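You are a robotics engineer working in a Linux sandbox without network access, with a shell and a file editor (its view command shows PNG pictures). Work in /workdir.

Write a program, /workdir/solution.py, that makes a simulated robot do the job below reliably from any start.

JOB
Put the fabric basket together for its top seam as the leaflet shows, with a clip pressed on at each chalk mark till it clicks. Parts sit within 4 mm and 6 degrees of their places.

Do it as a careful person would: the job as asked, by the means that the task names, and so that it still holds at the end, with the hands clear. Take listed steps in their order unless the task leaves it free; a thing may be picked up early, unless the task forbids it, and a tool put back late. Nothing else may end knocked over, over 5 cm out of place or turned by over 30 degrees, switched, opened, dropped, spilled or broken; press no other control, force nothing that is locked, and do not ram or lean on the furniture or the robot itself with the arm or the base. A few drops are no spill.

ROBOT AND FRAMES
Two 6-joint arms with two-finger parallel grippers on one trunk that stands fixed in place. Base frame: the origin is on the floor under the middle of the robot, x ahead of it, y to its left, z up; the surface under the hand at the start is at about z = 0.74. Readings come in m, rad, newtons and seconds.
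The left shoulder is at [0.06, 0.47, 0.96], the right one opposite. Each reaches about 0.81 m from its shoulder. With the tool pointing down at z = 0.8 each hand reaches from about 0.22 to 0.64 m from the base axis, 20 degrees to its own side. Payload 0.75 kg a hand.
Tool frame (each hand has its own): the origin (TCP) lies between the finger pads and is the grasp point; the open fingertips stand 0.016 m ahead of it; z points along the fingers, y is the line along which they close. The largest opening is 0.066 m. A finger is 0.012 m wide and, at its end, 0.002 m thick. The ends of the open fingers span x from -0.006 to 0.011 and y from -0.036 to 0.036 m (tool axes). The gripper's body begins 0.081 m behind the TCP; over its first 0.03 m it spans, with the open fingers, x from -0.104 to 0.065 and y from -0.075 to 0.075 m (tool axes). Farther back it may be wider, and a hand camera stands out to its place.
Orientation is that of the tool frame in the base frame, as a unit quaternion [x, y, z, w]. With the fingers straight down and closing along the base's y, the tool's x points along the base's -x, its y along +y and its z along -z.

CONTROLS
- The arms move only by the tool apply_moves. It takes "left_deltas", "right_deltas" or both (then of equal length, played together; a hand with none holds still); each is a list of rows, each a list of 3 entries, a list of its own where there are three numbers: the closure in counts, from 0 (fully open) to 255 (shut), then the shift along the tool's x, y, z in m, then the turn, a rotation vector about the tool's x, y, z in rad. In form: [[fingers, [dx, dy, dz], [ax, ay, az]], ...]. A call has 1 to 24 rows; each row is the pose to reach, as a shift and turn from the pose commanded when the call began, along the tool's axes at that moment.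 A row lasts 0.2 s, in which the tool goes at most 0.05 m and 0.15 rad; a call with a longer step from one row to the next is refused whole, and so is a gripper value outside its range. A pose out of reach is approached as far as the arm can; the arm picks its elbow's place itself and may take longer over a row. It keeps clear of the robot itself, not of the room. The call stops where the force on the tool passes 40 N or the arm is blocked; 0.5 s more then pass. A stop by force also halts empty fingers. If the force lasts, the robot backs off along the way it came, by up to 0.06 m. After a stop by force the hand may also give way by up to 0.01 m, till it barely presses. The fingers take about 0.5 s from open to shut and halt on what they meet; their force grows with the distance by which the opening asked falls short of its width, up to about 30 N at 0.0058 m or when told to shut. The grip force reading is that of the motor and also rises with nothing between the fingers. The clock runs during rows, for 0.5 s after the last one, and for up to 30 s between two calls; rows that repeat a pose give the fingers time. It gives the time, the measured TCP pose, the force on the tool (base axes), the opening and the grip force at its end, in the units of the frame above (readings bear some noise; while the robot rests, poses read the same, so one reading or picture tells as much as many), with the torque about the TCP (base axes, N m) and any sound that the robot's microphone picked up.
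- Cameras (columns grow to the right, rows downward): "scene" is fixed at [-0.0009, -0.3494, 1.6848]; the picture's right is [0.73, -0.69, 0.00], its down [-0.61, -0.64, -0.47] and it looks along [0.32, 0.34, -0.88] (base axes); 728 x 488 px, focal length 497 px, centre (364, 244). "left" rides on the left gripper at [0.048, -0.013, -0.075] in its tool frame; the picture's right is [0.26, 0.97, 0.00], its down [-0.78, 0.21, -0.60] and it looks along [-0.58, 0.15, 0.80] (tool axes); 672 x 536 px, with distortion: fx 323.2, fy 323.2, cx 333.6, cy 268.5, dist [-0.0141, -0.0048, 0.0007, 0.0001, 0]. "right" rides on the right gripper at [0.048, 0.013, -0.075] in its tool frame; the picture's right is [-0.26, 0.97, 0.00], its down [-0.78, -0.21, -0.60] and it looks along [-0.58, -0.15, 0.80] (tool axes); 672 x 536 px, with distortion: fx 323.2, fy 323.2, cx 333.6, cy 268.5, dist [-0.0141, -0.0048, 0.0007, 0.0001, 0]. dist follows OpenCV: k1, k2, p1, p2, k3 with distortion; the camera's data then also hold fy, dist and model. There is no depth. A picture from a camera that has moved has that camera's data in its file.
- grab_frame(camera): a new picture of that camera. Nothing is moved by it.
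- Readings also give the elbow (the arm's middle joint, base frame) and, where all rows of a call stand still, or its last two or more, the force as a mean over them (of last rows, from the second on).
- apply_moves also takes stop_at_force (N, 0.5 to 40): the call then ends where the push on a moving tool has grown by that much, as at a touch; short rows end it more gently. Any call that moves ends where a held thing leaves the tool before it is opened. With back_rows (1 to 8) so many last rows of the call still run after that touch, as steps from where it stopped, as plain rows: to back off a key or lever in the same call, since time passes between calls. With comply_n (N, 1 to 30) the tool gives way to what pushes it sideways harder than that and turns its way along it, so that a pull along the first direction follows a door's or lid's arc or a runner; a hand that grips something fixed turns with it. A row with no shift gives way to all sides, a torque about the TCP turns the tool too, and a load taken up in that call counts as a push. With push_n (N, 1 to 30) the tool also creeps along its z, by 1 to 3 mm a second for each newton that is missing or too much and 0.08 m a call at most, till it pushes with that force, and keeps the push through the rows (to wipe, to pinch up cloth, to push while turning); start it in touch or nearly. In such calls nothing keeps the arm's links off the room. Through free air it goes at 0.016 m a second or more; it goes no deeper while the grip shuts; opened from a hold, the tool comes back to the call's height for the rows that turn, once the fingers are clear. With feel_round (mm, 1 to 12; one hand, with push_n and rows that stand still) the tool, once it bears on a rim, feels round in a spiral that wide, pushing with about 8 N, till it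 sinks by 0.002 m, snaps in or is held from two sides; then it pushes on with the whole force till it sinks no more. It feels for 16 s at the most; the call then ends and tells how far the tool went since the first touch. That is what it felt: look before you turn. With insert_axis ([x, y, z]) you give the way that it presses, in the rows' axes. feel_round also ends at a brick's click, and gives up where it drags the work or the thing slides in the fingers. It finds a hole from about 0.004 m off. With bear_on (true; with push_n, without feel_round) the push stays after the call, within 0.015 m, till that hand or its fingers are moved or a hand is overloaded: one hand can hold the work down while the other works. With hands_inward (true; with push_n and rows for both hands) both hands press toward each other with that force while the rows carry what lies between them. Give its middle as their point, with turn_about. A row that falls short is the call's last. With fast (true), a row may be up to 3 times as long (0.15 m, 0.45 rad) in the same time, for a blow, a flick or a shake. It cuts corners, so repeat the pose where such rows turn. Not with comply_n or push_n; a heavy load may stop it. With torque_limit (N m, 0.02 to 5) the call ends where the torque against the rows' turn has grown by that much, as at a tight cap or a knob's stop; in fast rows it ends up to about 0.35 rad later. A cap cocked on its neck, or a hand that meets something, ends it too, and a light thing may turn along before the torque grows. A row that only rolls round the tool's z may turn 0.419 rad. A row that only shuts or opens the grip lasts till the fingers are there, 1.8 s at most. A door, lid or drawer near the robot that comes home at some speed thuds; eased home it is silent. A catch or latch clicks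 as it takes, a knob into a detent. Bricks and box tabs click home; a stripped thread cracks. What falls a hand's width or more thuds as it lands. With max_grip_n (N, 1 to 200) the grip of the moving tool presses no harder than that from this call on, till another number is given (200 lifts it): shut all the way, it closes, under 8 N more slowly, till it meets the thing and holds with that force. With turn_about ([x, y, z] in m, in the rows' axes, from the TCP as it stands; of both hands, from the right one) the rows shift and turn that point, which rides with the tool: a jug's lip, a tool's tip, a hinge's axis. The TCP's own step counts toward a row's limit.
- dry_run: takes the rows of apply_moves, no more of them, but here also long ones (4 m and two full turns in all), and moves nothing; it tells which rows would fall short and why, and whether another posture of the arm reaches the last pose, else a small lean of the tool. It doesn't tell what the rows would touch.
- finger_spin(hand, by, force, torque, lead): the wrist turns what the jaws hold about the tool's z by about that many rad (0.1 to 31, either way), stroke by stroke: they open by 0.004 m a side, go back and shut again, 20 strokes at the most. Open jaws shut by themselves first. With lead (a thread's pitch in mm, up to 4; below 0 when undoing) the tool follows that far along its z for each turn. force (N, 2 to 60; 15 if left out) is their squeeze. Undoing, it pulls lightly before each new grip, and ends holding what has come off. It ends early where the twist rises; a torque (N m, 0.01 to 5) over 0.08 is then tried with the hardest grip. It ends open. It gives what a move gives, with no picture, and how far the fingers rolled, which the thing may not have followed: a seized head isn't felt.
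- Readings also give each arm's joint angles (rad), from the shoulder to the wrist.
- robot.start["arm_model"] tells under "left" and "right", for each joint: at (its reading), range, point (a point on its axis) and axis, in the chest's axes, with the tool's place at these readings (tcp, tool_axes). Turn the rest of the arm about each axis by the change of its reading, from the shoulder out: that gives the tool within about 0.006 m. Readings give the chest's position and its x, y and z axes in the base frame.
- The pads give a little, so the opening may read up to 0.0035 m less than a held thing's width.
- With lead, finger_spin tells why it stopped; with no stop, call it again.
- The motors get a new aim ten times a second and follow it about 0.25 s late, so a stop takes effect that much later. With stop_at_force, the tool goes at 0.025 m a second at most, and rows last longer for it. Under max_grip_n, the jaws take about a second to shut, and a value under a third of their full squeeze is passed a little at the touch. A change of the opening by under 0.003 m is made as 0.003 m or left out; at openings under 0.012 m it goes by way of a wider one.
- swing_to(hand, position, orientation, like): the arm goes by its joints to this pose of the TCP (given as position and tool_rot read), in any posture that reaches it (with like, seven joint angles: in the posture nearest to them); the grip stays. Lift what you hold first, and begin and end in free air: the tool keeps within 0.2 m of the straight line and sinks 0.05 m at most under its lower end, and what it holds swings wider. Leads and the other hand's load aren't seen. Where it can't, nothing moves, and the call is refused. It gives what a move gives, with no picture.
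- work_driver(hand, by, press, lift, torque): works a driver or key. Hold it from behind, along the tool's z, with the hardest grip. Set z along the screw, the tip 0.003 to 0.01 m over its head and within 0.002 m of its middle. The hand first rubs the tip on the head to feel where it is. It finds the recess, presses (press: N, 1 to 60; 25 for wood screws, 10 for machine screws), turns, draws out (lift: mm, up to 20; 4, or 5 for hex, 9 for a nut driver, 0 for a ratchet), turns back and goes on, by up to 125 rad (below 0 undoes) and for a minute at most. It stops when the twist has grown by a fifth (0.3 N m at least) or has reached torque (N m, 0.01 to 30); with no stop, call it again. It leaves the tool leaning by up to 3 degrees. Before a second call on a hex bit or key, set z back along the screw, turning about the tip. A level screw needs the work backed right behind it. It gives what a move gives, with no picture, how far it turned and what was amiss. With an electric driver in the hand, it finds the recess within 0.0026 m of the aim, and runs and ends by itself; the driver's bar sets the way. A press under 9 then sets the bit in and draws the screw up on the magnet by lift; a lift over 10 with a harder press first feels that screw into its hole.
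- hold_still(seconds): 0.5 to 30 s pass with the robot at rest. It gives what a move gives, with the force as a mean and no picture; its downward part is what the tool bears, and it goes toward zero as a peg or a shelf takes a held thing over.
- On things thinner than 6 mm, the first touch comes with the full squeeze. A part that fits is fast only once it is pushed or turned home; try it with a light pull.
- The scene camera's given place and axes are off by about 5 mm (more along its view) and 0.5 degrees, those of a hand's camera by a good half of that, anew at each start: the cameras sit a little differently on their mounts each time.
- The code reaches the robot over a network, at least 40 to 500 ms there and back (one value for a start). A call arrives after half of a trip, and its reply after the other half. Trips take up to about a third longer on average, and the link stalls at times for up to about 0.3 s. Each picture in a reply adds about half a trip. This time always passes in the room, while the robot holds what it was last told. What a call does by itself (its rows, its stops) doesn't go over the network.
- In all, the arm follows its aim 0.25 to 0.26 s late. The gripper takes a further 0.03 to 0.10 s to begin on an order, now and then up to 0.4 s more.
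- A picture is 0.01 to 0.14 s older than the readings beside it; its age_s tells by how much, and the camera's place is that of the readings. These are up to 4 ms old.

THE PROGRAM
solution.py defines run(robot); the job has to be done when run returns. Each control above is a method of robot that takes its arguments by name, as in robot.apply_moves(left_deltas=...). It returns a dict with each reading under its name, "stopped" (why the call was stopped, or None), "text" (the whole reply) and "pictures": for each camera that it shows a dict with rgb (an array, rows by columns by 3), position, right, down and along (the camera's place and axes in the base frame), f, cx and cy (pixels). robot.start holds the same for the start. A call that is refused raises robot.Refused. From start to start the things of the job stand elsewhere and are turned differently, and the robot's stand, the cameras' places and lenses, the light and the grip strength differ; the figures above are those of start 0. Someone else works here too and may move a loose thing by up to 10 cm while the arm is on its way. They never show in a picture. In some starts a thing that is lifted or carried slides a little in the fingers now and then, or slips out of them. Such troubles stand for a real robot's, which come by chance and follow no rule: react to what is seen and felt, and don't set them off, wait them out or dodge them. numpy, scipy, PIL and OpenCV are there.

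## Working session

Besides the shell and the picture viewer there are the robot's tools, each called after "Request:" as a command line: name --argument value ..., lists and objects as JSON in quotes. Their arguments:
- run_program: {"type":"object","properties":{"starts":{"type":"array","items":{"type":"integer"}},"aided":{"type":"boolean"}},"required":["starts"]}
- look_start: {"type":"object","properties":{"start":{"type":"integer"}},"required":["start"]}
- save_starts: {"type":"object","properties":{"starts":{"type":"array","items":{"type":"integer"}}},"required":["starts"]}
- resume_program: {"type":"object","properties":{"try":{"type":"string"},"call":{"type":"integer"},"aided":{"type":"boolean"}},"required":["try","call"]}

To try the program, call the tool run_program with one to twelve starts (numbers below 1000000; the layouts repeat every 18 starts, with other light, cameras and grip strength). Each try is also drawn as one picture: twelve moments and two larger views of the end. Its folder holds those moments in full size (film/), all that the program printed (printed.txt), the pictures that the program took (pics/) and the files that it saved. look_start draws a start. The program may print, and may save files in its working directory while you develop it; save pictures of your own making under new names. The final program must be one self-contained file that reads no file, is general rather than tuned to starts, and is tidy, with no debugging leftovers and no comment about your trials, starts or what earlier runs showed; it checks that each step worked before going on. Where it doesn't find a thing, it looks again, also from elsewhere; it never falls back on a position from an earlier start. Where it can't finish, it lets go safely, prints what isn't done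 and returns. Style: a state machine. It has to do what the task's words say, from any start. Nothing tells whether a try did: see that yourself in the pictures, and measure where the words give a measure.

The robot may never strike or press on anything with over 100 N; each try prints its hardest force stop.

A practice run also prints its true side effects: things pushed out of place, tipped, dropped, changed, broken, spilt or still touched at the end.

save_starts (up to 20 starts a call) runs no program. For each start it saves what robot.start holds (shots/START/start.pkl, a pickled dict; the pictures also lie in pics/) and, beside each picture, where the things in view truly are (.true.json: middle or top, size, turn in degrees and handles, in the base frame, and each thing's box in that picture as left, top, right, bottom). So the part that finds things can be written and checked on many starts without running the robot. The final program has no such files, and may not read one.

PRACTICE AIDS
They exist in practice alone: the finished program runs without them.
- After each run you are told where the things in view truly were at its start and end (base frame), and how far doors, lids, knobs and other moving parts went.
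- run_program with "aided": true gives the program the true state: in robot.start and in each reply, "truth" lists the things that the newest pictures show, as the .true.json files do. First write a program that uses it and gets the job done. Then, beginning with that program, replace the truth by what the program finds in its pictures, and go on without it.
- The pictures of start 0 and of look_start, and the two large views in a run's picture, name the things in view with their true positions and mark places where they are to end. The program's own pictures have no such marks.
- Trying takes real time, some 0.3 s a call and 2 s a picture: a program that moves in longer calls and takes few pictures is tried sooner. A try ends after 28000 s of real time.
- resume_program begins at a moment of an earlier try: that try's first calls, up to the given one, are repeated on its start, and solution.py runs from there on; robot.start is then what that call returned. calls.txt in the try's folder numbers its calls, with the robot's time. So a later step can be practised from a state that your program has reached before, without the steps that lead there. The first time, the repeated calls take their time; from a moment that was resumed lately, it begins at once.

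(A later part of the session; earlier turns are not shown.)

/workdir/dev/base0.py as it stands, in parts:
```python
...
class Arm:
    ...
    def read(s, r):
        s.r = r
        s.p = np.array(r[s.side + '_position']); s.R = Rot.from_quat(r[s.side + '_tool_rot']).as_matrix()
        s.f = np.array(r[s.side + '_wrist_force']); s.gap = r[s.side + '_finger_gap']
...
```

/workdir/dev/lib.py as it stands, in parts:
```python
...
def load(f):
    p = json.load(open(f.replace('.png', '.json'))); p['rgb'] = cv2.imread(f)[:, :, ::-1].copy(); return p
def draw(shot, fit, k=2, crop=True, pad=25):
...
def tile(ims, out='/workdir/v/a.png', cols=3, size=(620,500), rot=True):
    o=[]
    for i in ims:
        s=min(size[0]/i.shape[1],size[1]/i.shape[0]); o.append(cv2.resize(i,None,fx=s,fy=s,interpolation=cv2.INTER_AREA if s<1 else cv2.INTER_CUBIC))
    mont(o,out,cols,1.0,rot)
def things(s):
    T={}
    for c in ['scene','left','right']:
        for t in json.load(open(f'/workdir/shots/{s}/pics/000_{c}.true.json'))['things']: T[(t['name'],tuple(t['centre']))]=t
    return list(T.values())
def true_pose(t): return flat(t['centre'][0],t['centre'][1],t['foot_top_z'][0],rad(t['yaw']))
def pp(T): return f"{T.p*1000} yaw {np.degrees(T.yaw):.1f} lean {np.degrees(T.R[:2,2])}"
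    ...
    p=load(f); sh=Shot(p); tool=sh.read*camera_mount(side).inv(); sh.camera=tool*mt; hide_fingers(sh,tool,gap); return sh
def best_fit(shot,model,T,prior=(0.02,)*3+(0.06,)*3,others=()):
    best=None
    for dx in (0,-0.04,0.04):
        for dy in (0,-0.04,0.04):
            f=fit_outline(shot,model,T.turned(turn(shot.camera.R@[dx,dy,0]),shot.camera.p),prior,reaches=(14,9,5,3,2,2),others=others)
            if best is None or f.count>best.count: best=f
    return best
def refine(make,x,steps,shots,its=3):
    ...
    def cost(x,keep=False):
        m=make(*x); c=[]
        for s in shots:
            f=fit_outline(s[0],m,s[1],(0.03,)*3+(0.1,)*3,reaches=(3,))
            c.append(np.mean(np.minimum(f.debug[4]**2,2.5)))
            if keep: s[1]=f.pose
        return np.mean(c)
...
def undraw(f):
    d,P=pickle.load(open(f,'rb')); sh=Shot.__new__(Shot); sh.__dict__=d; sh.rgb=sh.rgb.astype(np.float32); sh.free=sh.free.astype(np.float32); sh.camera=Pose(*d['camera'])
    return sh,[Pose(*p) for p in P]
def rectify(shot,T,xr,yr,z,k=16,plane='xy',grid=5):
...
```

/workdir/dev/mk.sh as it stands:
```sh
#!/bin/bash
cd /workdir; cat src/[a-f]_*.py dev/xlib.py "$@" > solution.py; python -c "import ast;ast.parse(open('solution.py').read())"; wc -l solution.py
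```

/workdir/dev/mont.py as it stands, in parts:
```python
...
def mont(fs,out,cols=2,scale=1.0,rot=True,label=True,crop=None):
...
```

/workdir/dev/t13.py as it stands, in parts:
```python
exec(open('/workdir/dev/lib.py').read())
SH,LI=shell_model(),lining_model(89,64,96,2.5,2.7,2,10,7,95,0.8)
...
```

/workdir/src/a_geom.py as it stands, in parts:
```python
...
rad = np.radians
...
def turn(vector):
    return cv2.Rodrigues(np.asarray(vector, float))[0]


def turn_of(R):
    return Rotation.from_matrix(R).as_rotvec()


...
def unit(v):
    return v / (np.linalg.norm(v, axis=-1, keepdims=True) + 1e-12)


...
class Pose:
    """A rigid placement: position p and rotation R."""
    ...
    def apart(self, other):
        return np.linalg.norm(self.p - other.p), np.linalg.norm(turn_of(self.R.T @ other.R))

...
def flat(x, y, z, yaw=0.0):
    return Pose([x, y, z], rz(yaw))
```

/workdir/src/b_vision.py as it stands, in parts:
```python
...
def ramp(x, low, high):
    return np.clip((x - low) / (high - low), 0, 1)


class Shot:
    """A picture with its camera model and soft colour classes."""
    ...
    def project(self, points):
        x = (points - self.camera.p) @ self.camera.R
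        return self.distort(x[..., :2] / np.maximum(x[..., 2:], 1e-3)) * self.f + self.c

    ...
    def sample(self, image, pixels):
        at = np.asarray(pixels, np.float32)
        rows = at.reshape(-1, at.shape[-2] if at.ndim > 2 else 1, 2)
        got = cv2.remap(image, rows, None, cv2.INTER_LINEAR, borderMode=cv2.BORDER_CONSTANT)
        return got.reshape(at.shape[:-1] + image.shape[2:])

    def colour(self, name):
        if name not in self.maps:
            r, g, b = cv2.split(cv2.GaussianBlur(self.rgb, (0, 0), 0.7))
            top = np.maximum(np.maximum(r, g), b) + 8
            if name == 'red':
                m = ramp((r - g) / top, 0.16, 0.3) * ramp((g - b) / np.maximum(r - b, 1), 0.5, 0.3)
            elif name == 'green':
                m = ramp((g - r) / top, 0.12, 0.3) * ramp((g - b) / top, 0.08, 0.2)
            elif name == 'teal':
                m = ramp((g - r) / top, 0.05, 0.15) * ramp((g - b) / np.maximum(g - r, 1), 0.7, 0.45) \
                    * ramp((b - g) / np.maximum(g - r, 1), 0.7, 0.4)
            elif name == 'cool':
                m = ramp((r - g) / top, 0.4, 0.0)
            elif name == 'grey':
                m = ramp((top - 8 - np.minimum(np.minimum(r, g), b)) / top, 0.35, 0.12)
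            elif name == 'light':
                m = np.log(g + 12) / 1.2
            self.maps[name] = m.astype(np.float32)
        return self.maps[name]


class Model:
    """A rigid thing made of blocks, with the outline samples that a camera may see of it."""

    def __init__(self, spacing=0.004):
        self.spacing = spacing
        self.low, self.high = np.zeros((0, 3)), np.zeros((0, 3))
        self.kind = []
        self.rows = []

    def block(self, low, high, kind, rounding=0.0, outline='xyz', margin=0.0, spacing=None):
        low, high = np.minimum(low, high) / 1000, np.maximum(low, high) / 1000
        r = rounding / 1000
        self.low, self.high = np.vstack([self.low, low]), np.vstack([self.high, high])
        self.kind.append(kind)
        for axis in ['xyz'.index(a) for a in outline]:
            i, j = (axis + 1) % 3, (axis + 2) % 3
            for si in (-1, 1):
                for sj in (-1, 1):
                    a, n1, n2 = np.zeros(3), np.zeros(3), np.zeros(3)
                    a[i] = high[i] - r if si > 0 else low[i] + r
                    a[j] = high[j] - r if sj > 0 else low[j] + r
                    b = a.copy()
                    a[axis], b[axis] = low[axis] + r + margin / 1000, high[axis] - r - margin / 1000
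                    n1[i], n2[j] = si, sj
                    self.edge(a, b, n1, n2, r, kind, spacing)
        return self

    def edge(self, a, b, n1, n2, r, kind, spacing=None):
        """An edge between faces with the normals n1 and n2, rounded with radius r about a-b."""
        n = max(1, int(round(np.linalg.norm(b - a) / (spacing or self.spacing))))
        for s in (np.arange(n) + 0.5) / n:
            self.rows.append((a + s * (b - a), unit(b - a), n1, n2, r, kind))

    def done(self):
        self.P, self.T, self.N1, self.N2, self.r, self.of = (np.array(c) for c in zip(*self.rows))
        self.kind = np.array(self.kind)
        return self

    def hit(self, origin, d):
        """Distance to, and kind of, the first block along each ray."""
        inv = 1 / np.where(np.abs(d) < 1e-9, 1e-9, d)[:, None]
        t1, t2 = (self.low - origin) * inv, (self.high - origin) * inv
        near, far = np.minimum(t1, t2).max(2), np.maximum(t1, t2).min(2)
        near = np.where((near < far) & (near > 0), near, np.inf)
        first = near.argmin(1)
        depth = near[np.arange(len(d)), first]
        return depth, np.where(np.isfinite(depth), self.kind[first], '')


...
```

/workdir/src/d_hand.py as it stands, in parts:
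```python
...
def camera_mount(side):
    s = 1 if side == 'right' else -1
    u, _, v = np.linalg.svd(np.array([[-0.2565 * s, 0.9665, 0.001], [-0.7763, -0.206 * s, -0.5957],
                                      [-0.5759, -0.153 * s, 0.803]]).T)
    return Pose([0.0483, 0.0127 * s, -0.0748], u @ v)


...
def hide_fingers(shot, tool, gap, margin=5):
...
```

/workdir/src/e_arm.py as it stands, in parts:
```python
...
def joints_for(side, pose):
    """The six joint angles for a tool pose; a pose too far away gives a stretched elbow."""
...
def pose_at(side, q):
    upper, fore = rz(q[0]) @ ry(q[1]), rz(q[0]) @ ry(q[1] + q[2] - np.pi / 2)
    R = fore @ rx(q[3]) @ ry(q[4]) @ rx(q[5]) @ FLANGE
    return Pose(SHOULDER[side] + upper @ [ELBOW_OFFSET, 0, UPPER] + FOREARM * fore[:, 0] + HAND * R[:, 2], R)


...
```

View /workdir/v/a.png

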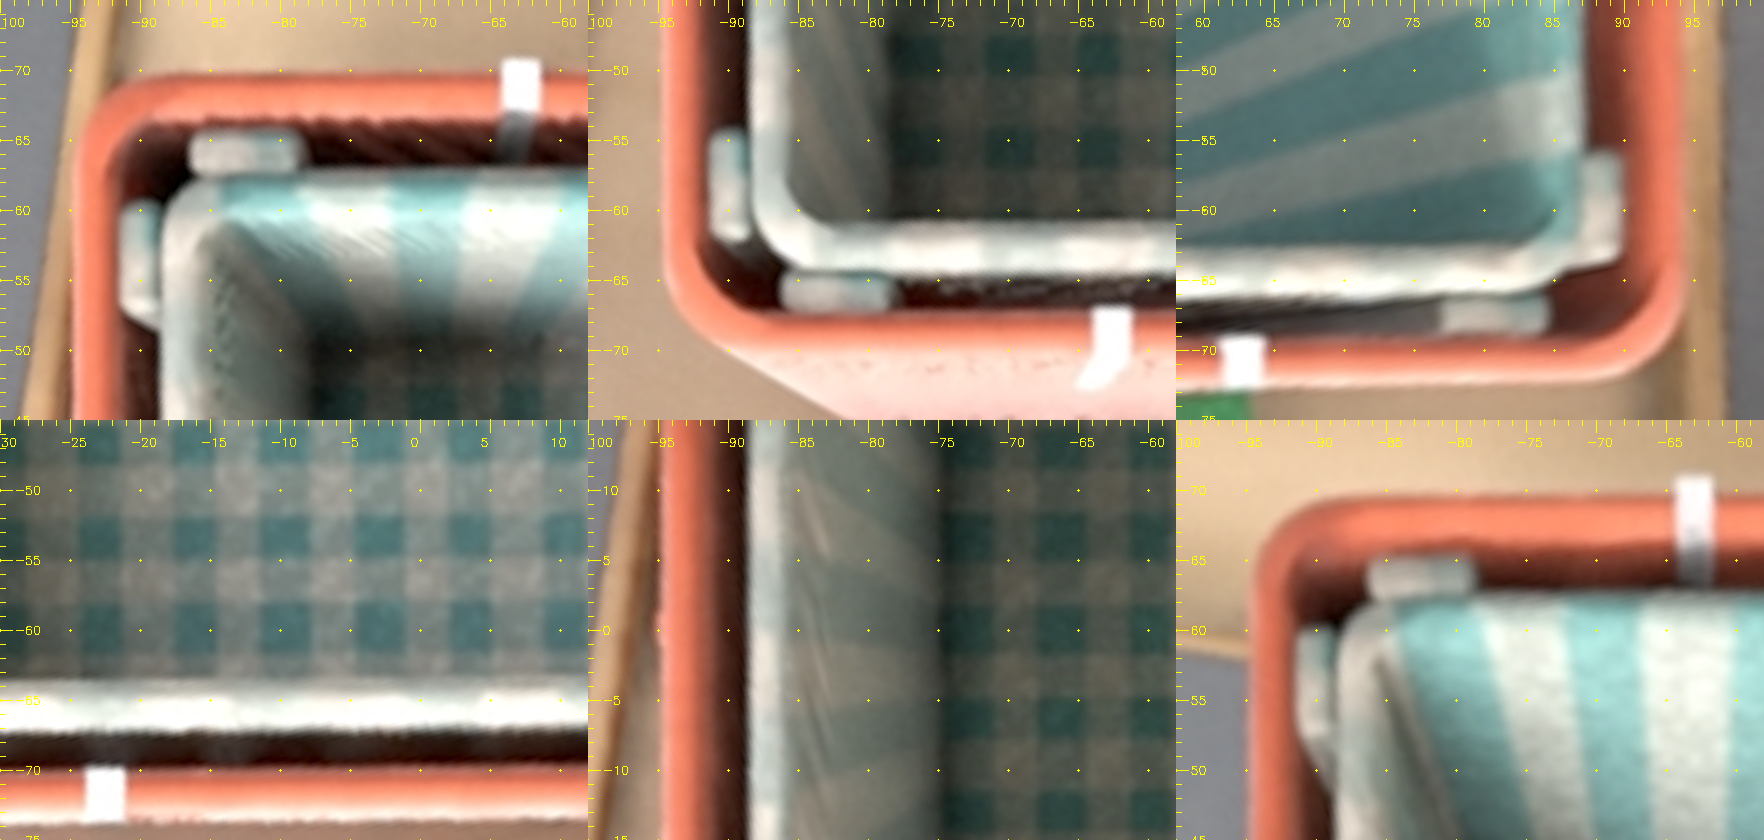

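```bash
cd /workdir; python - <<'E'
s=open('src/b_vision.py').read()
s=s[:s.index('class Model:')]+'''class Model:
    """A rigid thing made of blocks (given in mm), with the outline samples that a camera may see of it."""

    def __init__(self, spacing=4.0):
        self.spacing = spacing
        self.blocks, self.rows = [], []

    def block(self, low, high, kind, rounding=0.0, outline='xyz', margin=0.0, spacing=None, place=Pose()):
        low, high, r = np.minimum(low, high), np.maximum(low, high), rounding
        self.blocks.append((place((low + high) / 2) / 1000, (high - low) / 2000, place.R, kind))
        for axis in ['xyz'.index(a) for a in outline]:
            i, j = (axis + 1) % 3, (axis + 2) % 3
            for si in (-1, 1):
                for sj in (-1, 1):
                    a = np.zeros(3)
                    a[i] = high[i] - r if si > 0 else low[i] + r
                    a[j] = high[j] - r if sj > 0 else low[j] + r
                    b = a.copy()
                    a[axis], b[axis] = low[axis] + r + margin, high[axis] - r - margin
                    self.edge(place(a), place(b), si * place.R[:, i], sj * place.R[:, j], r, kind, spacing)
        return self

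    def edge(self, a, b, n1, n2, r, kind, spacing=None):
        """An edge between faces with the normals n1 and n2, rounded with radius r about a-b."""
        a, b = np.array(a, float), np.array(b, float)
        n = max(1, int(round(np.linalg.norm(b - a) / (spacing or self.spacing))))
        for s in (np.arange(n) + 0.5) / n:
            self.rows.append(((a + s * (b - a)) / 1000, unit(b - a), n1, n2, r / 1000, kind))

    def done(self):
        self.P, self.T, self.N1, self.N2, self.r, self.of = (np.array(c) for c in zip(*self.rows))
        self.middle, self.half, self.axes, self.kind = (np.array(c) for c in zip(*self.blocks))
        return self

    def hit(self, origin, d):
        """Distance to, and kind of, the first block along each ray."""
        start = np.einsum('bi,bij->bj', origin - self.middle, self.axes)
        way = (d @ self.axes).transpose(1, 0, 2)
        inv = 1 / np.where(np.abs(way) < 1e-9, 1e-9, way)
        t1, t2 = (-self.half - start) * inv, (self.half - start) * inv
        near, far = np.minimum(t1, t2).max(2), np.maximum(t1, t2).min(2)
        near = np.where((near < far) & (near > 0), near, np.inf)
        first = near.argmin(1)
        depth = near[np.arange(len(d)), first]
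        return depth, np.where(np.isfinite(depth), self.kind[first], '')

    def depth_in(self, points):
        """How deep each point lies in the model; outside, minus its distance."""
        d = np.abs(((points[None] - self.middle[:, None]) @ self.axes)) - self.half[:, None]
        return -(np.linalg.norm(np.maximum(d, 0), axis=2) + np.minimum(d.max(2), 0)).min(0)


# What tells the inner side of an outline from its outer side: a colour class and its sign.
CONTRAST = {('red', ''): ('red', 1), ('red', 'cloth'): ('cool', -1), ('red', 'gap'): ('light', 1),
            ('chalk', 'red'): ('cool', 1), ('cloth', ''): (None, 0), ('cloth', 'red'): ('cool', 1),
            ('cloth', 'gap'): ('light', 1), ('tab', 'red'): ('cool', 1), ('green', ''): ('green', 1),
            ('card', ''): (None, 0), ('card', 'red'): ('cool', 1), ('card', 'wood'): ('warm', -1),
            ('card', 'gap'): ('light', 1), ('card', 'felt'): ('light', 1),
            ('wood', 'felt'): ('warm', 1), ('felt', 'wood'): ('warm', -1)}


def outline(shot, model, pose, others=()):
    """The visible outline samples: model points, picture places, outward normals, contrasts."""
    eye = pose.inv()(shot.camera.p)
    view = unit(model.P - eye)
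    rim = (view * model.N1).sum(1) * (view * model.N2).sum(1) < 0
    T, r, of = model.T[rim], model.r[rim], model.of[rim]
    out = unit(np.cross(T, view[rim]))
    out *= np.sign((out * (model.N1 + model.N2)[rim]).sum(1))[:, None]
    P = model.P[rim] + r[:, None] * out
    if len(P) == 0:
        return P, P[:, :2], P[:, :2], []
    at = shot.project(pose(P))
    along = shot.project(pose(P + 0.001 * T)) - at
    normal = unit(along[:, ::-1] * [1, -1])
    normal *= np.sign((normal * (shot.project(pose(P + 0.001 * out)) - at)).sum(1))[:, None]
    depth = np.linalg.norm(P - eye, axis=1)
    keep = (shot.sample(shot.free, at) > 0.99) & (np.linalg.norm(along, axis=1) > 0.05 / depth)
    keep &= (pose(P) - shot.camera.p) @ shot.camera.R[:, 2] > 0.02
    P, of, at, normal, depth, out, r = (x[keep] for x in (P, of, at, normal, depth, out, r))
    sides = []
    for offset in (-0.0003 + 0 * r, 0.0004 + 0.42 * r + 0.002 * depth):
        rays = unit(pose(P + offset[:, None] * out) - shot.camera.p)
        best, kind = np.full(len(P), np.inf), np.full(len(P), '', 'U8')
        for thing, place in ((model, pose),) + tuple(others):
            t, k = thing.hit(place.inv()(shot.camera.p), rays @ place.R)
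            kind, best = np.where(t < best, k, kind), np.minimum(t, best)
        sides.append((best, kind))
    (near, inner), (beside, outer) = sides
    rules = [CONTRAST.get((a, b), CONTRAST.get((a, '')) if a != b else None) for a, b in zip(of, outer)]
    keep = (inner == of) & (near > depth - 0.02) & (beside > depth - 0.004)
    keep &= np.array([x is not None for x in rules], bool)
    return P[keep], at[keep], normal[keep], [x for x, k in zip(rules, keep) if k]


def edge_scores(shot, at, normal, rules, reach):
    """Along each sample's normal, in half pixels: the offsets, how well an edge fits there, and the colours."""
    s = np.arange(-reach - 3, reach + 3.25, 0.5)
    tangent = normal[:, ::-1] * [1, -1]
    lines = [at[:, None] + s[None, :, None] * normal[:, None] + k * tangent[:, None] for k in (-1, 0, 1)]
    rgb = sum(shot.sample(shot.rgb, x) for x in lines) / 3
    a, b = rgb[:, 5:-7], rgb[:, 7:-5]
    change = np.linalg.norm(b - a, axis=2) / (0.5 * (a + b).max(2) + 25)
    score = np.tanh(4 * change) + 0.3 * np.minimum(change, 1)
    for name in {r[0] for r in rules} - {None}:
        rows = np.array([r[0] == name for r in rules])
        sign = np.array([r[1] for r in rules])[rows, None]
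        m = sum(shot.sample(shot.colour(name), x[rows]) for x in lines) / 3
        drop = sign * (m[:, 2:-10] + m[:, 4:-8] - m[:, 8:-4] - m[:, 10:-2]) / 2
        score[rows] = score[rows] * 0.6 * ramp(drop, -0.15, 0.3) + 0.5 * ramp(drop, 0, 0.9)
    return s[6:-6], score * (shot.sample(shot.free, lines[1])[:, 6:-6] > 0.99), rgb


def find_edges(shot, at, normal, rules, reach):
    """For each sample, the offset of the best edge along its normal, and how clear that edge is."""
    s, score, rgb = edge_scores(shot, at, normal, rules, reach)
    best = (score * np.exp(-0.5 * (s / (1.2 * reach)) ** 2)).argmax(1)
    rows = np.arange(len(at))
    clear = score[rows, best] * (best > 0) * (best < len(s) - 1)
    window = rgb[rows[:, None], best[:, None] + np.arange(13)]
    across = unit(window[:, 9:12].mean(1) - window[:, 1:4].mean(1))
    slope = np.maximum((np.diff(window, axis=1) * across[:, None]).sum(2), 0) ** 2 + 1e-6
    place = (np.arange(12) - 5.5) / 2
    offset = np.zeros(len(at))
    for _ in range(3):
        weight = slope * np.exp(-0.5 * ((place - offset[:, None]) / 1.3) ** 2)
        offset = (weight * place).sum(1) / weight.sum(1)
    return s[best] + offset, clear


def best_shift(s, score, J, middle, spread):
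    """The small move that puts the most samples on edges at once, by a narrowing random search."""
    chance = np.random.default_rng(0)
    cover = np.linalg.inv(J.T @ J / len(J) / (0.4 * s[-1]) ** 2 + np.diag(spread ** -2))
    x, rows = np.zeros(6), np.arange(len(J))
    for _ in range(9):
        tries = x + chance.standard_normal((500, 6)) @ np.linalg.cholesky(cover).T
        tries[0] = x
        blur = np.clip(0.35 * np.sqrt(((J @ cover) * J).sum(1).mean()), 0.5, 4)
        wide = cv2.dilate(score, np.ones((1, 2 * int(blur) + 1)))
        soft = np.pad(cv2.GaussianBlur(wide, (0, 1), blur, sigmaY=0.1), ((0, 0), (1, 1)))
        cells = np.clip(np.round(2 * (tries @ J.T - s[0])).astype(int) + 1, 0, len(s) + 1)
        merit = 0.6 * soft[rows, cells].sum(1) - 0.5 * (((tries - middle) / spread) ** 2).sum(1)
        elite = tries[np.argsort(-merit)[:20]]
        x = 0.5 * (elite[0] + elite.mean(0))
        cover = 0.2 * cover + 0.8 * (elite - x).T @ (elite - x) / len(elite)
    return x


class Fit:
    """A fitted pose, with the share and number of the outline samples that lie on edges."""

    def __init__(self, pose, share=0.0, count=0):
        self.pose, self.share, self.count = pose, share, count


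def fit_outline(shot, model, pose, spread, reaches=(14, 6), others=(), anchor=None, pivot=(0, 0, 0)):
    """Moves a model until its outline lies on the picture's edges.

    spread: how far it may plausibly lie from the anchor, along (m) and about (rad) its own axes at the pivot.
    reaches: the widths (pixels) of the searches before the fine fit.
    """
    centre, spread = Pose(pivot), np.array(spread, float)
    anchor = (anchor or pose) * centre
    result = Fit(pose)

    def slopes():
        now = shot.project(pose(P))
        ways = list(np.eye(3)) + [np.cross(e, P - centre.p) for e in np.eye(3)]
        off = (pose * centre).inv() * anchor
        return now, np.stack([((shot.project(pose(P + 1e-5 * d)) - now) * normal).sum(1) / 1e-5 for d in ways], 1), \\
            np.r_[off.p, turn_of(off.R)]

    for stage, reach in enumerate(tuple(reaches) + (2.5, 2)):
        P, at, normal, rules = outline(shot, model, pose, others)
        if len(P) < 8:
            return Fit(pose)
        if stage < len(reaches):
            s, score, _ = edge_scores(shot, at, normal, rules, reach)
            x = best_shift(s, score.astype(np.float32), *slopes()[1:], spread)
            pose = pose * centre * Pose(x[:3], turn(x[3:])) * centre.inv()
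            continue
        offset, clear = find_edges(shot, at, normal, rules, reach)
        goal = at + offset[:, None] * normal
        trust = ramp(clear, 0.1, 0.5)
        for width in (2.0, 1.3, 0.9, 0.7):
            now, J, middle = slopes()
            miss = ((goal - now) * normal).sum(1)
            weight = trust / (1 + (miss / width) ** 2) ** 2 / (0.5 + width) ** 2
            x = np.linalg.solve(J.T @ (J * weight[:, None]) + np.diag(spread ** -2),
                                J.T @ (weight * miss) + middle / spread ** 2)
            pose = pose * centre * Pose(x[:3], turn(x[3:])) * centre.inv()
        good = (np.abs(miss) < 1.2) & (trust > 0.3)
        result = Fit(pose, good.mean(), int(good.sum()))
        result.debug = (now, goal, good, P, miss, normal)
    return result
'''
s=s.replace("""            elif name == 'grey':""","""            elif name == 'warm':
                m = ramp((r - b) / top, 0.0, 0.4)
            elif name == 'grey':""")
open('src/b_vision.py','w').write(s)
E
cat > src/c_models.py <<'E'


# ---------------------------------------------------------------- the parts (mm, origin under the middle)

MARKS = (-63, -21, 21, 63)


def add_shell(m):
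    m.block((-94, -69, 0), (94, 69, 4), 'red', outline='')
    for s in (-1, 1):
        m.block((-92, s * 70, 0.4), (92, s * 67, 100), 'red', 1.4, 'x', 5)
        m.block((s * 95, -67, 0.4), (s * 92, 67, 100), 'red', 1.4, 'y', 5)
        for x in MARKS:
            m.block((x - 1.35, s * 70.4, 72), (x + 1.35, s * 66.6, 100.4), 'chalk', spacing=3)
        for t in (-1, 1):
            m.edge((s * 88.7, t * 63.7, 6), (s * 88.7, t * 63.7, 94), (s, 0, 0), (0, t, 0), 6.3, 'red')
    return m


def add_lining(m, z=0, ribs='xyz'):
    m.block((-87, -62, z), (87, 62, z + 3), 'cloth', outline='')
    for s in (-1, 1):
        m.block((-87, s * 63.5, z), (87, s * 61, z + 96), 'cloth', 1.1, 'x', 9)
        m.block((s * 88.5, -62, z), (s * 86, 62, z + 96), 'cloth', 1.1, 'y', 9)
        for t in (-1, 1):
            m.block((s * 86.5, t * 63.5, z + 5), (s * 78.5, t * 66.5, z + 94), 'cloth', 1, ribs)
            m.block((s * 88.5, t * 61.5, z + 5), (s * 91.5, t * 53.5, z + 94), 'cloth', 1, ribs)
    return m


def add_pad(m, z=0, L=83.5, W=58.5, H=4, tl=12, tw=2, th=34, rr=1.5, edges='xy'):
    m.block((-L, -W, z), (L, W, z + H), 'red', rr, edges, 3)
    return m.block((-tl, -tw, z + H), (tl, tw, z + th), 'tab', 1, spacing=2)


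def basket_model(padded):
    m = add_lining(add_shell(Model()), 4, 'xy')
    for s in (-1, 1):
        m.block((-92, s * 67, 4), (92, s * 63.5, 94), 'gap', outline='')
        m.block((s * 92, -67, 4), (s * 88.5, 67, 94), 'gap', outline='')
    if padded:
        m.block((-83.5, -58.5, 7), (83.5, 58.5, 11), 'red', outline='')
    return m.done()


SHELL, LINING, PAD = add_shell(Model()).done(), add_lining(Model()).done(), add_pad(Model()).done()
LINED, BASKET = basket_model(False), basket_model(True)
E
python - <<'E'
import re
for f in ('dev/lib.py','dev/xlib.py'):
    s=open('/workdir/'+f).read()
    a=s.index('def best_fit'); b=s.find('\ndef ',a+5); b=len(s) if b<0 else b
    s=s[:a]+'''def best_fit(shot,model,T,prior=(0.015,)*3+(0.04,)*3,others=()):
    return fit_outline(shot,model,T,prior,(30,14,6),others=others)'''+s[b:]+'\n'
    s=s.replace("reaches=(3,))","reaches=())")
    open('/workdir/'+f,'w').write(s)
E
cat > dev/t14.py <<'E'
exec(open('/workdir/dev/lib.py').read())
rng=np.random.default_rng(1)
S=flat(0.4065,0.0995,0.74,rad(-91.2)); ims=[]
for n in ('005','006','007','008','009'):
    sh,_=undraw(f'/workdir/runs/012_start0/d{n}_in.pkl'); X=[]; t=time.time()
    for i in range(8):
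        T=S*flat(*rng.normal(0,0.004,2),0,rng.normal(0,0.03))
        f=fit_outline(sh,LINED,T,(0.008,0.008,0.0015,0.006,0.006,0.05),(30,12,5),pivot=(0,0,0.1)); X.append(np.r_[f.pose([0,0,0.1])*1000,np.degrees(f.pose.yaw),f.share,f.count])
    print(n,np.median(X,0),np.ptp(X,0),(time.time()-t)/8); ims.append(draw(sh,f))
tile(ims)
D=pickle.load(open('/workdir/dev/fits.pkl','rb')); bad=0
for d in D:
    tool=Pose(*d['tool']); shot=Shot(d['pic'],tool*Pose(*d['mt'])); hide_fingers(shot,tool,d['gap'])
    f=best_fit(shot,SHELL,Pose(*d['T'])); e=f.pose.apart(Pose(*d['F']))
    if e[0]>0.0015 or f.share<0.7: print(d['s'],d['side'],e,f.share)
E
python dev/t14.py
```

```text
005 [406.3   98.75 840.   -90.95   0.98 222.5 ] [0.   0.01 0.01 0.   0.01 2.  ] 0.10623005032539368
006 [406.81  99.46 840.6  -91.01   0.85 111.  ] [0.02 0.01 0.02 0.02 0.02 2.  ] 0.0812864899635315
007 [406.25  99.34 840.97 -90.99   0.98  65.  ] [0.05 0.07 0.07 0.1  0.02 1.  ] 0.056226879358291626
008 [406.4   99.2  839.67 -90.89   0.65  63.5 ] [0.   0.01 0.04 0.01 0.04 4.  ] 0.07958576083183289
009 [406.68 100.06 841.16 -90.89   0.87  82.  ] [0.04 0.   0.01 0.01 0.   0.  ] 0.0672559142112732
```

View /workdir/v/a.png

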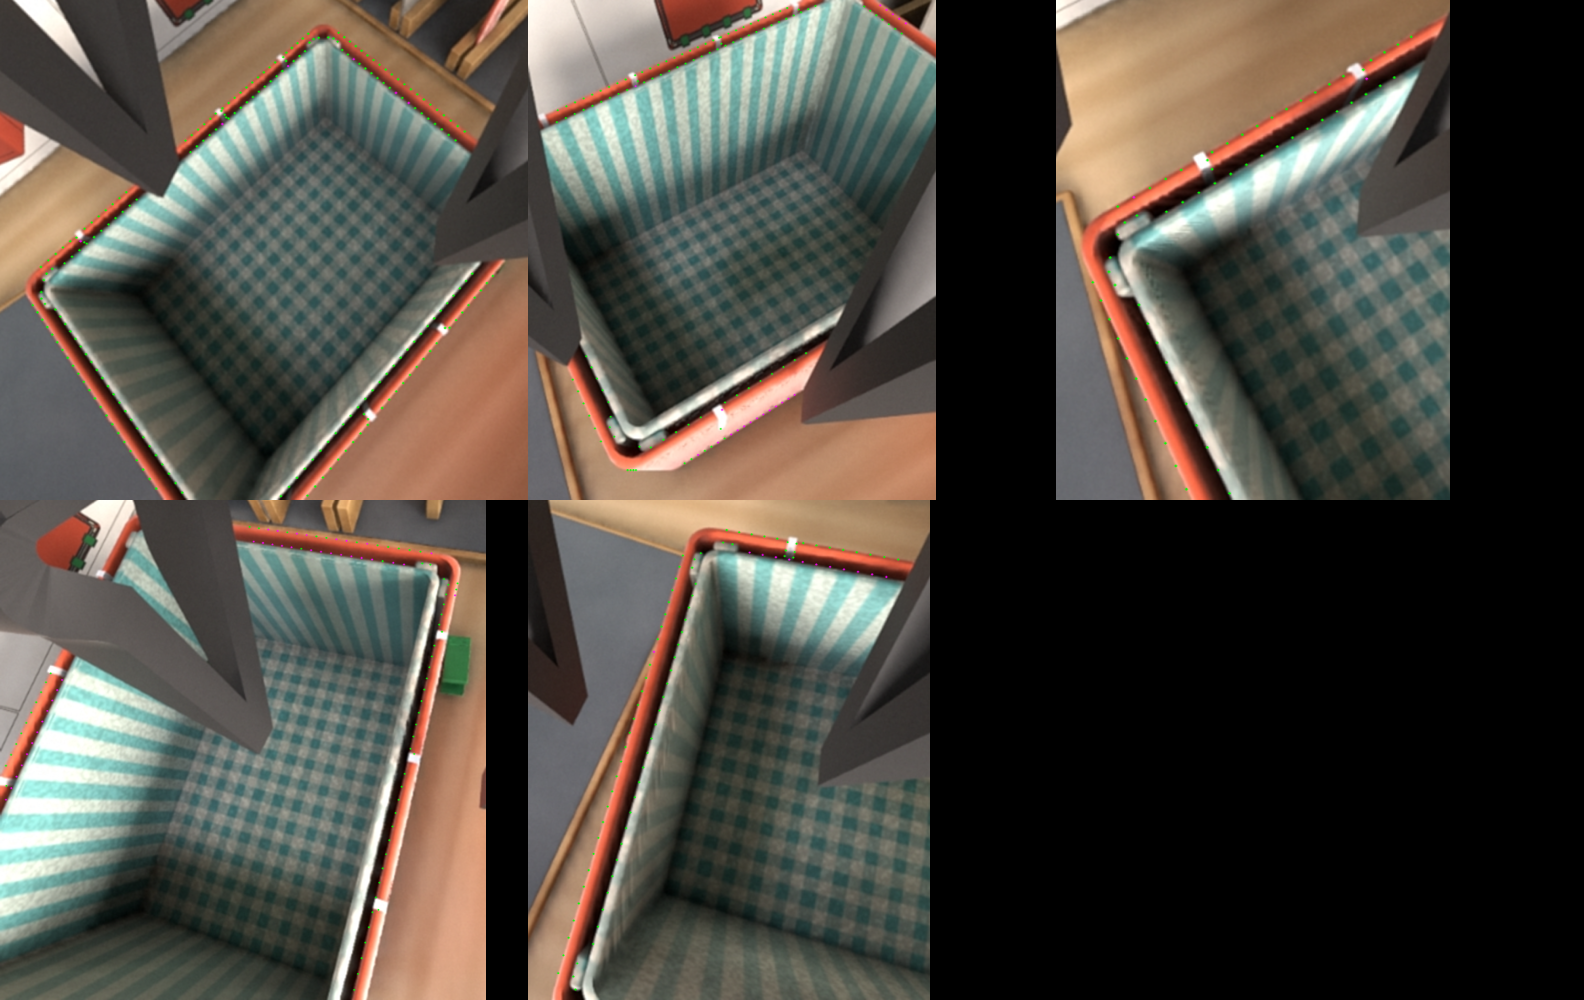

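```bash
cd /workdir; cat >> dev/lib.py <<'E'
OFF={'right':rad([0,-0.24,0.82,-1.88,0.15,-1.91]),'left':rad([0,0.2,-0.3,-1.4,-1.24,-0.45])}
def calibrated(f,gap=0.066):
    side='left' if 'left' in f else 'right'
    mt=Pose(*pickle.load(open('/workdir/dev/mount.pkl','rb'))[0,side])
    sh=Shot(load(f)); tool=sh.read*camera_mount(side).inv(); tool=pose_at(side,joints_for(side,tool)+OFF[side]); sh.camera=tool*mt; hide_fingers(sh,tool,gap); return sh
E
cat > dev/t15.py <<'E'
exec(open('/workdir/dev/lib.py').read())
sh=calibrated('/workdir/runs/005_start0/pics/050_right.png'); f=best_fit(sh,SHELL,flat(0.435,0.065,0.74,rad(-92))); print(f.share,pp(f.pose))
d=np.arctan2(0.065+0.47,0.435-0.06)-np.arctan2(f.pose.p[1]+0.47,f.pose.p[0]-0.06); print(np.degrees(d)); OFF['right'][0]=d
R=Pose([0.407,-0.21,0.74]); ims=[]
P='/workdir/runs/003_start0/pics/'
for n in ('016','018','020','022','025','027'):
    sh=calibrated(P+n+'_right.png'); print(n,sh.camera.p)
    ims.append(rectify(sh,R,(-160,160),(-170,170),30,2,grid=20))
mont(ims,'/workdir/v/a.png',3,1.0,False)
E
python dev/t15.py
```

```text
0.4699248120300752 [436.59  63.57 737.6 ] yaw -92.0 lean [-0.24 -1.23]
0.18642656549134143
016 [ 0.25 -0.19  1.03]
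018 [ 0.25 -0.19  0.94]
020 [ 0.28 -0.16  0.89]
022 [ 0.28 -0.15  0.98]
025 [0.27 0.   0.99]
027 [0.25 0.01 0.88]
```

View /workdir/v/a.png

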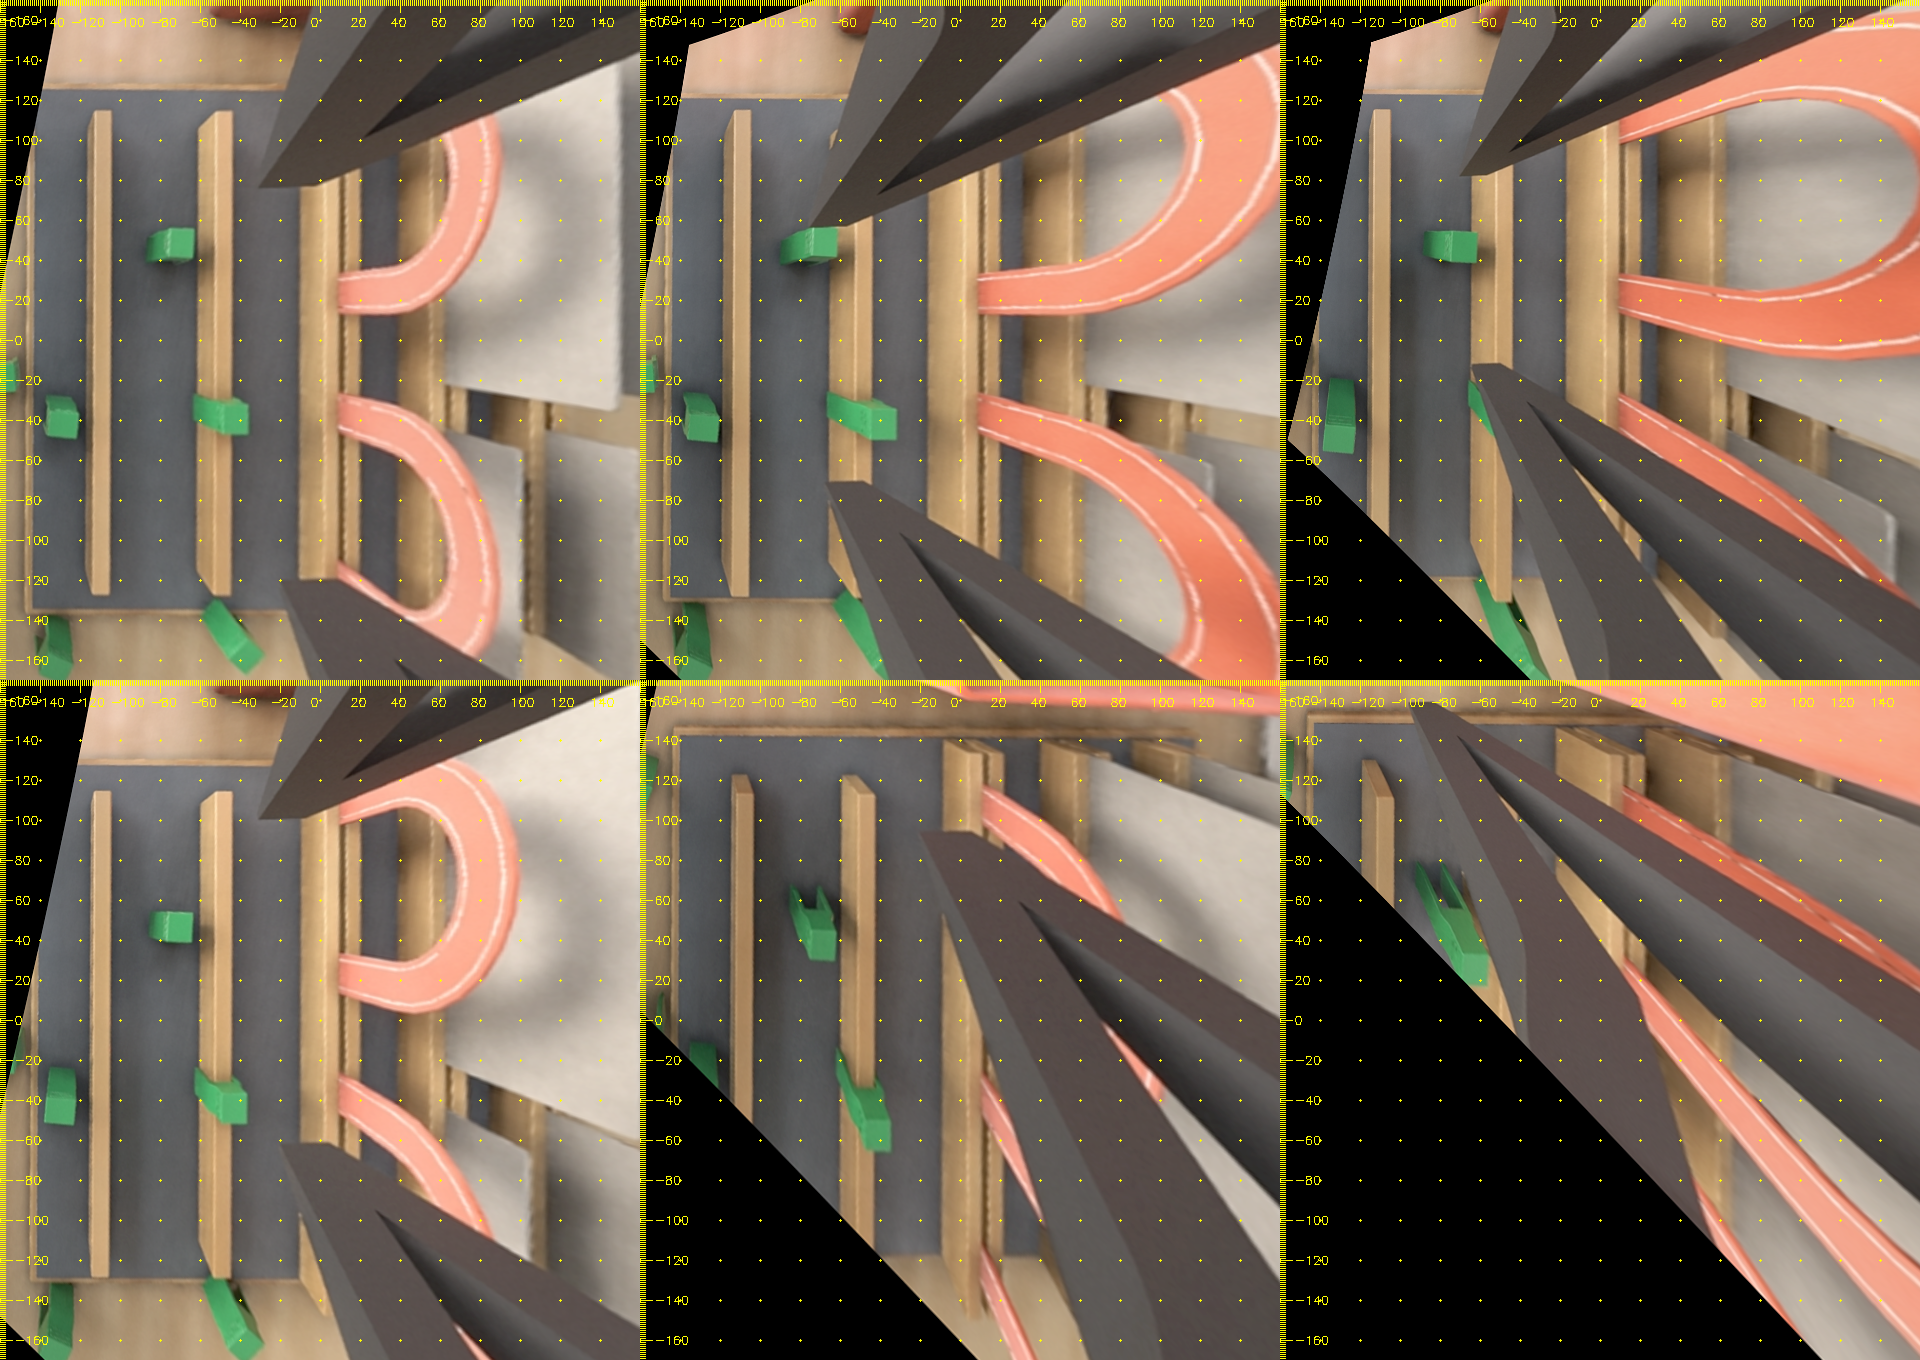

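```bash
cd /workdir; cat > dev/t16.py <<'E'
exec(open('/workdir/dev/lib.py').read())
OFF['right'][0]=rad(0.19)
T={t['name']:true_pose(t) for t in things(0)}; ims=[]
P='/workdir/runs/005_start0/pics/'
shots=[]
for n in ('008','018','020'):
    sh=calibrated(P+n+'_left.png'); f=fit_outline(sh,PAD,T['base pad'],(0.01,0.01,0.001,0.005,0.005,0.05),(30,12,5)); print(n,f.share,pp(f.pose)); shots.append([sh,f.pose])
    if n!='008': ims.append(rectify(sh,f.pose,(-25,25),(-5,45),-2,9,'xz'))
ims.append(rectify(sh,f.pose,(-25,25),(-25,25),34,9,'xy'))
H=flat(0.419,-0.138,0.748,rad(-90))
for f in (P+'041_right.png',P+'044_right.png','/workdir/runs/003_start0/pics/022_right.png'):
    sh=calibrated(f); ims.append(rectify(sh,H,(-60,60),(0,112),-1,4.5,'xz',10))
mont(ims,'/workdir/v/a.png',3,1.0,False)
ims=[]
for f,C,pl,z in ((P+'041_right.png',flat(0.279,-0.244,0.748,rad(-5)),'yz',-7),(P+'044_right.png',flat(0.245,-0.09,0.74,rad(-21)),'yz',-7),(P+'035_right.png',flat(0.335,-0.157,0.748,rad(87)),'yz',-7),(P+'035_right.png',flat(0.359,-0.24,0.753,rad(90)),'yz',-7)):
    sh=calibrated(f); ims.append(rectify(sh,C,(-20,20),(-8,42),z,11,pl))
mont(ims,'/workdir/v/b.png',4,1.0,False)
E
python dev/t16.py
```

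```text
008 0.9124087591240876 [324.96 386.43 748.81] yaw -99.6 lean [0.27 0.02]
018 1.0 [325.04 386.39 750.87] yaw -99.5 lean [0.04 0.16]
020 0.8880597014925373 [325.46 387.24 751.15] yaw -99.4 lean [-0.13  0.14]
```

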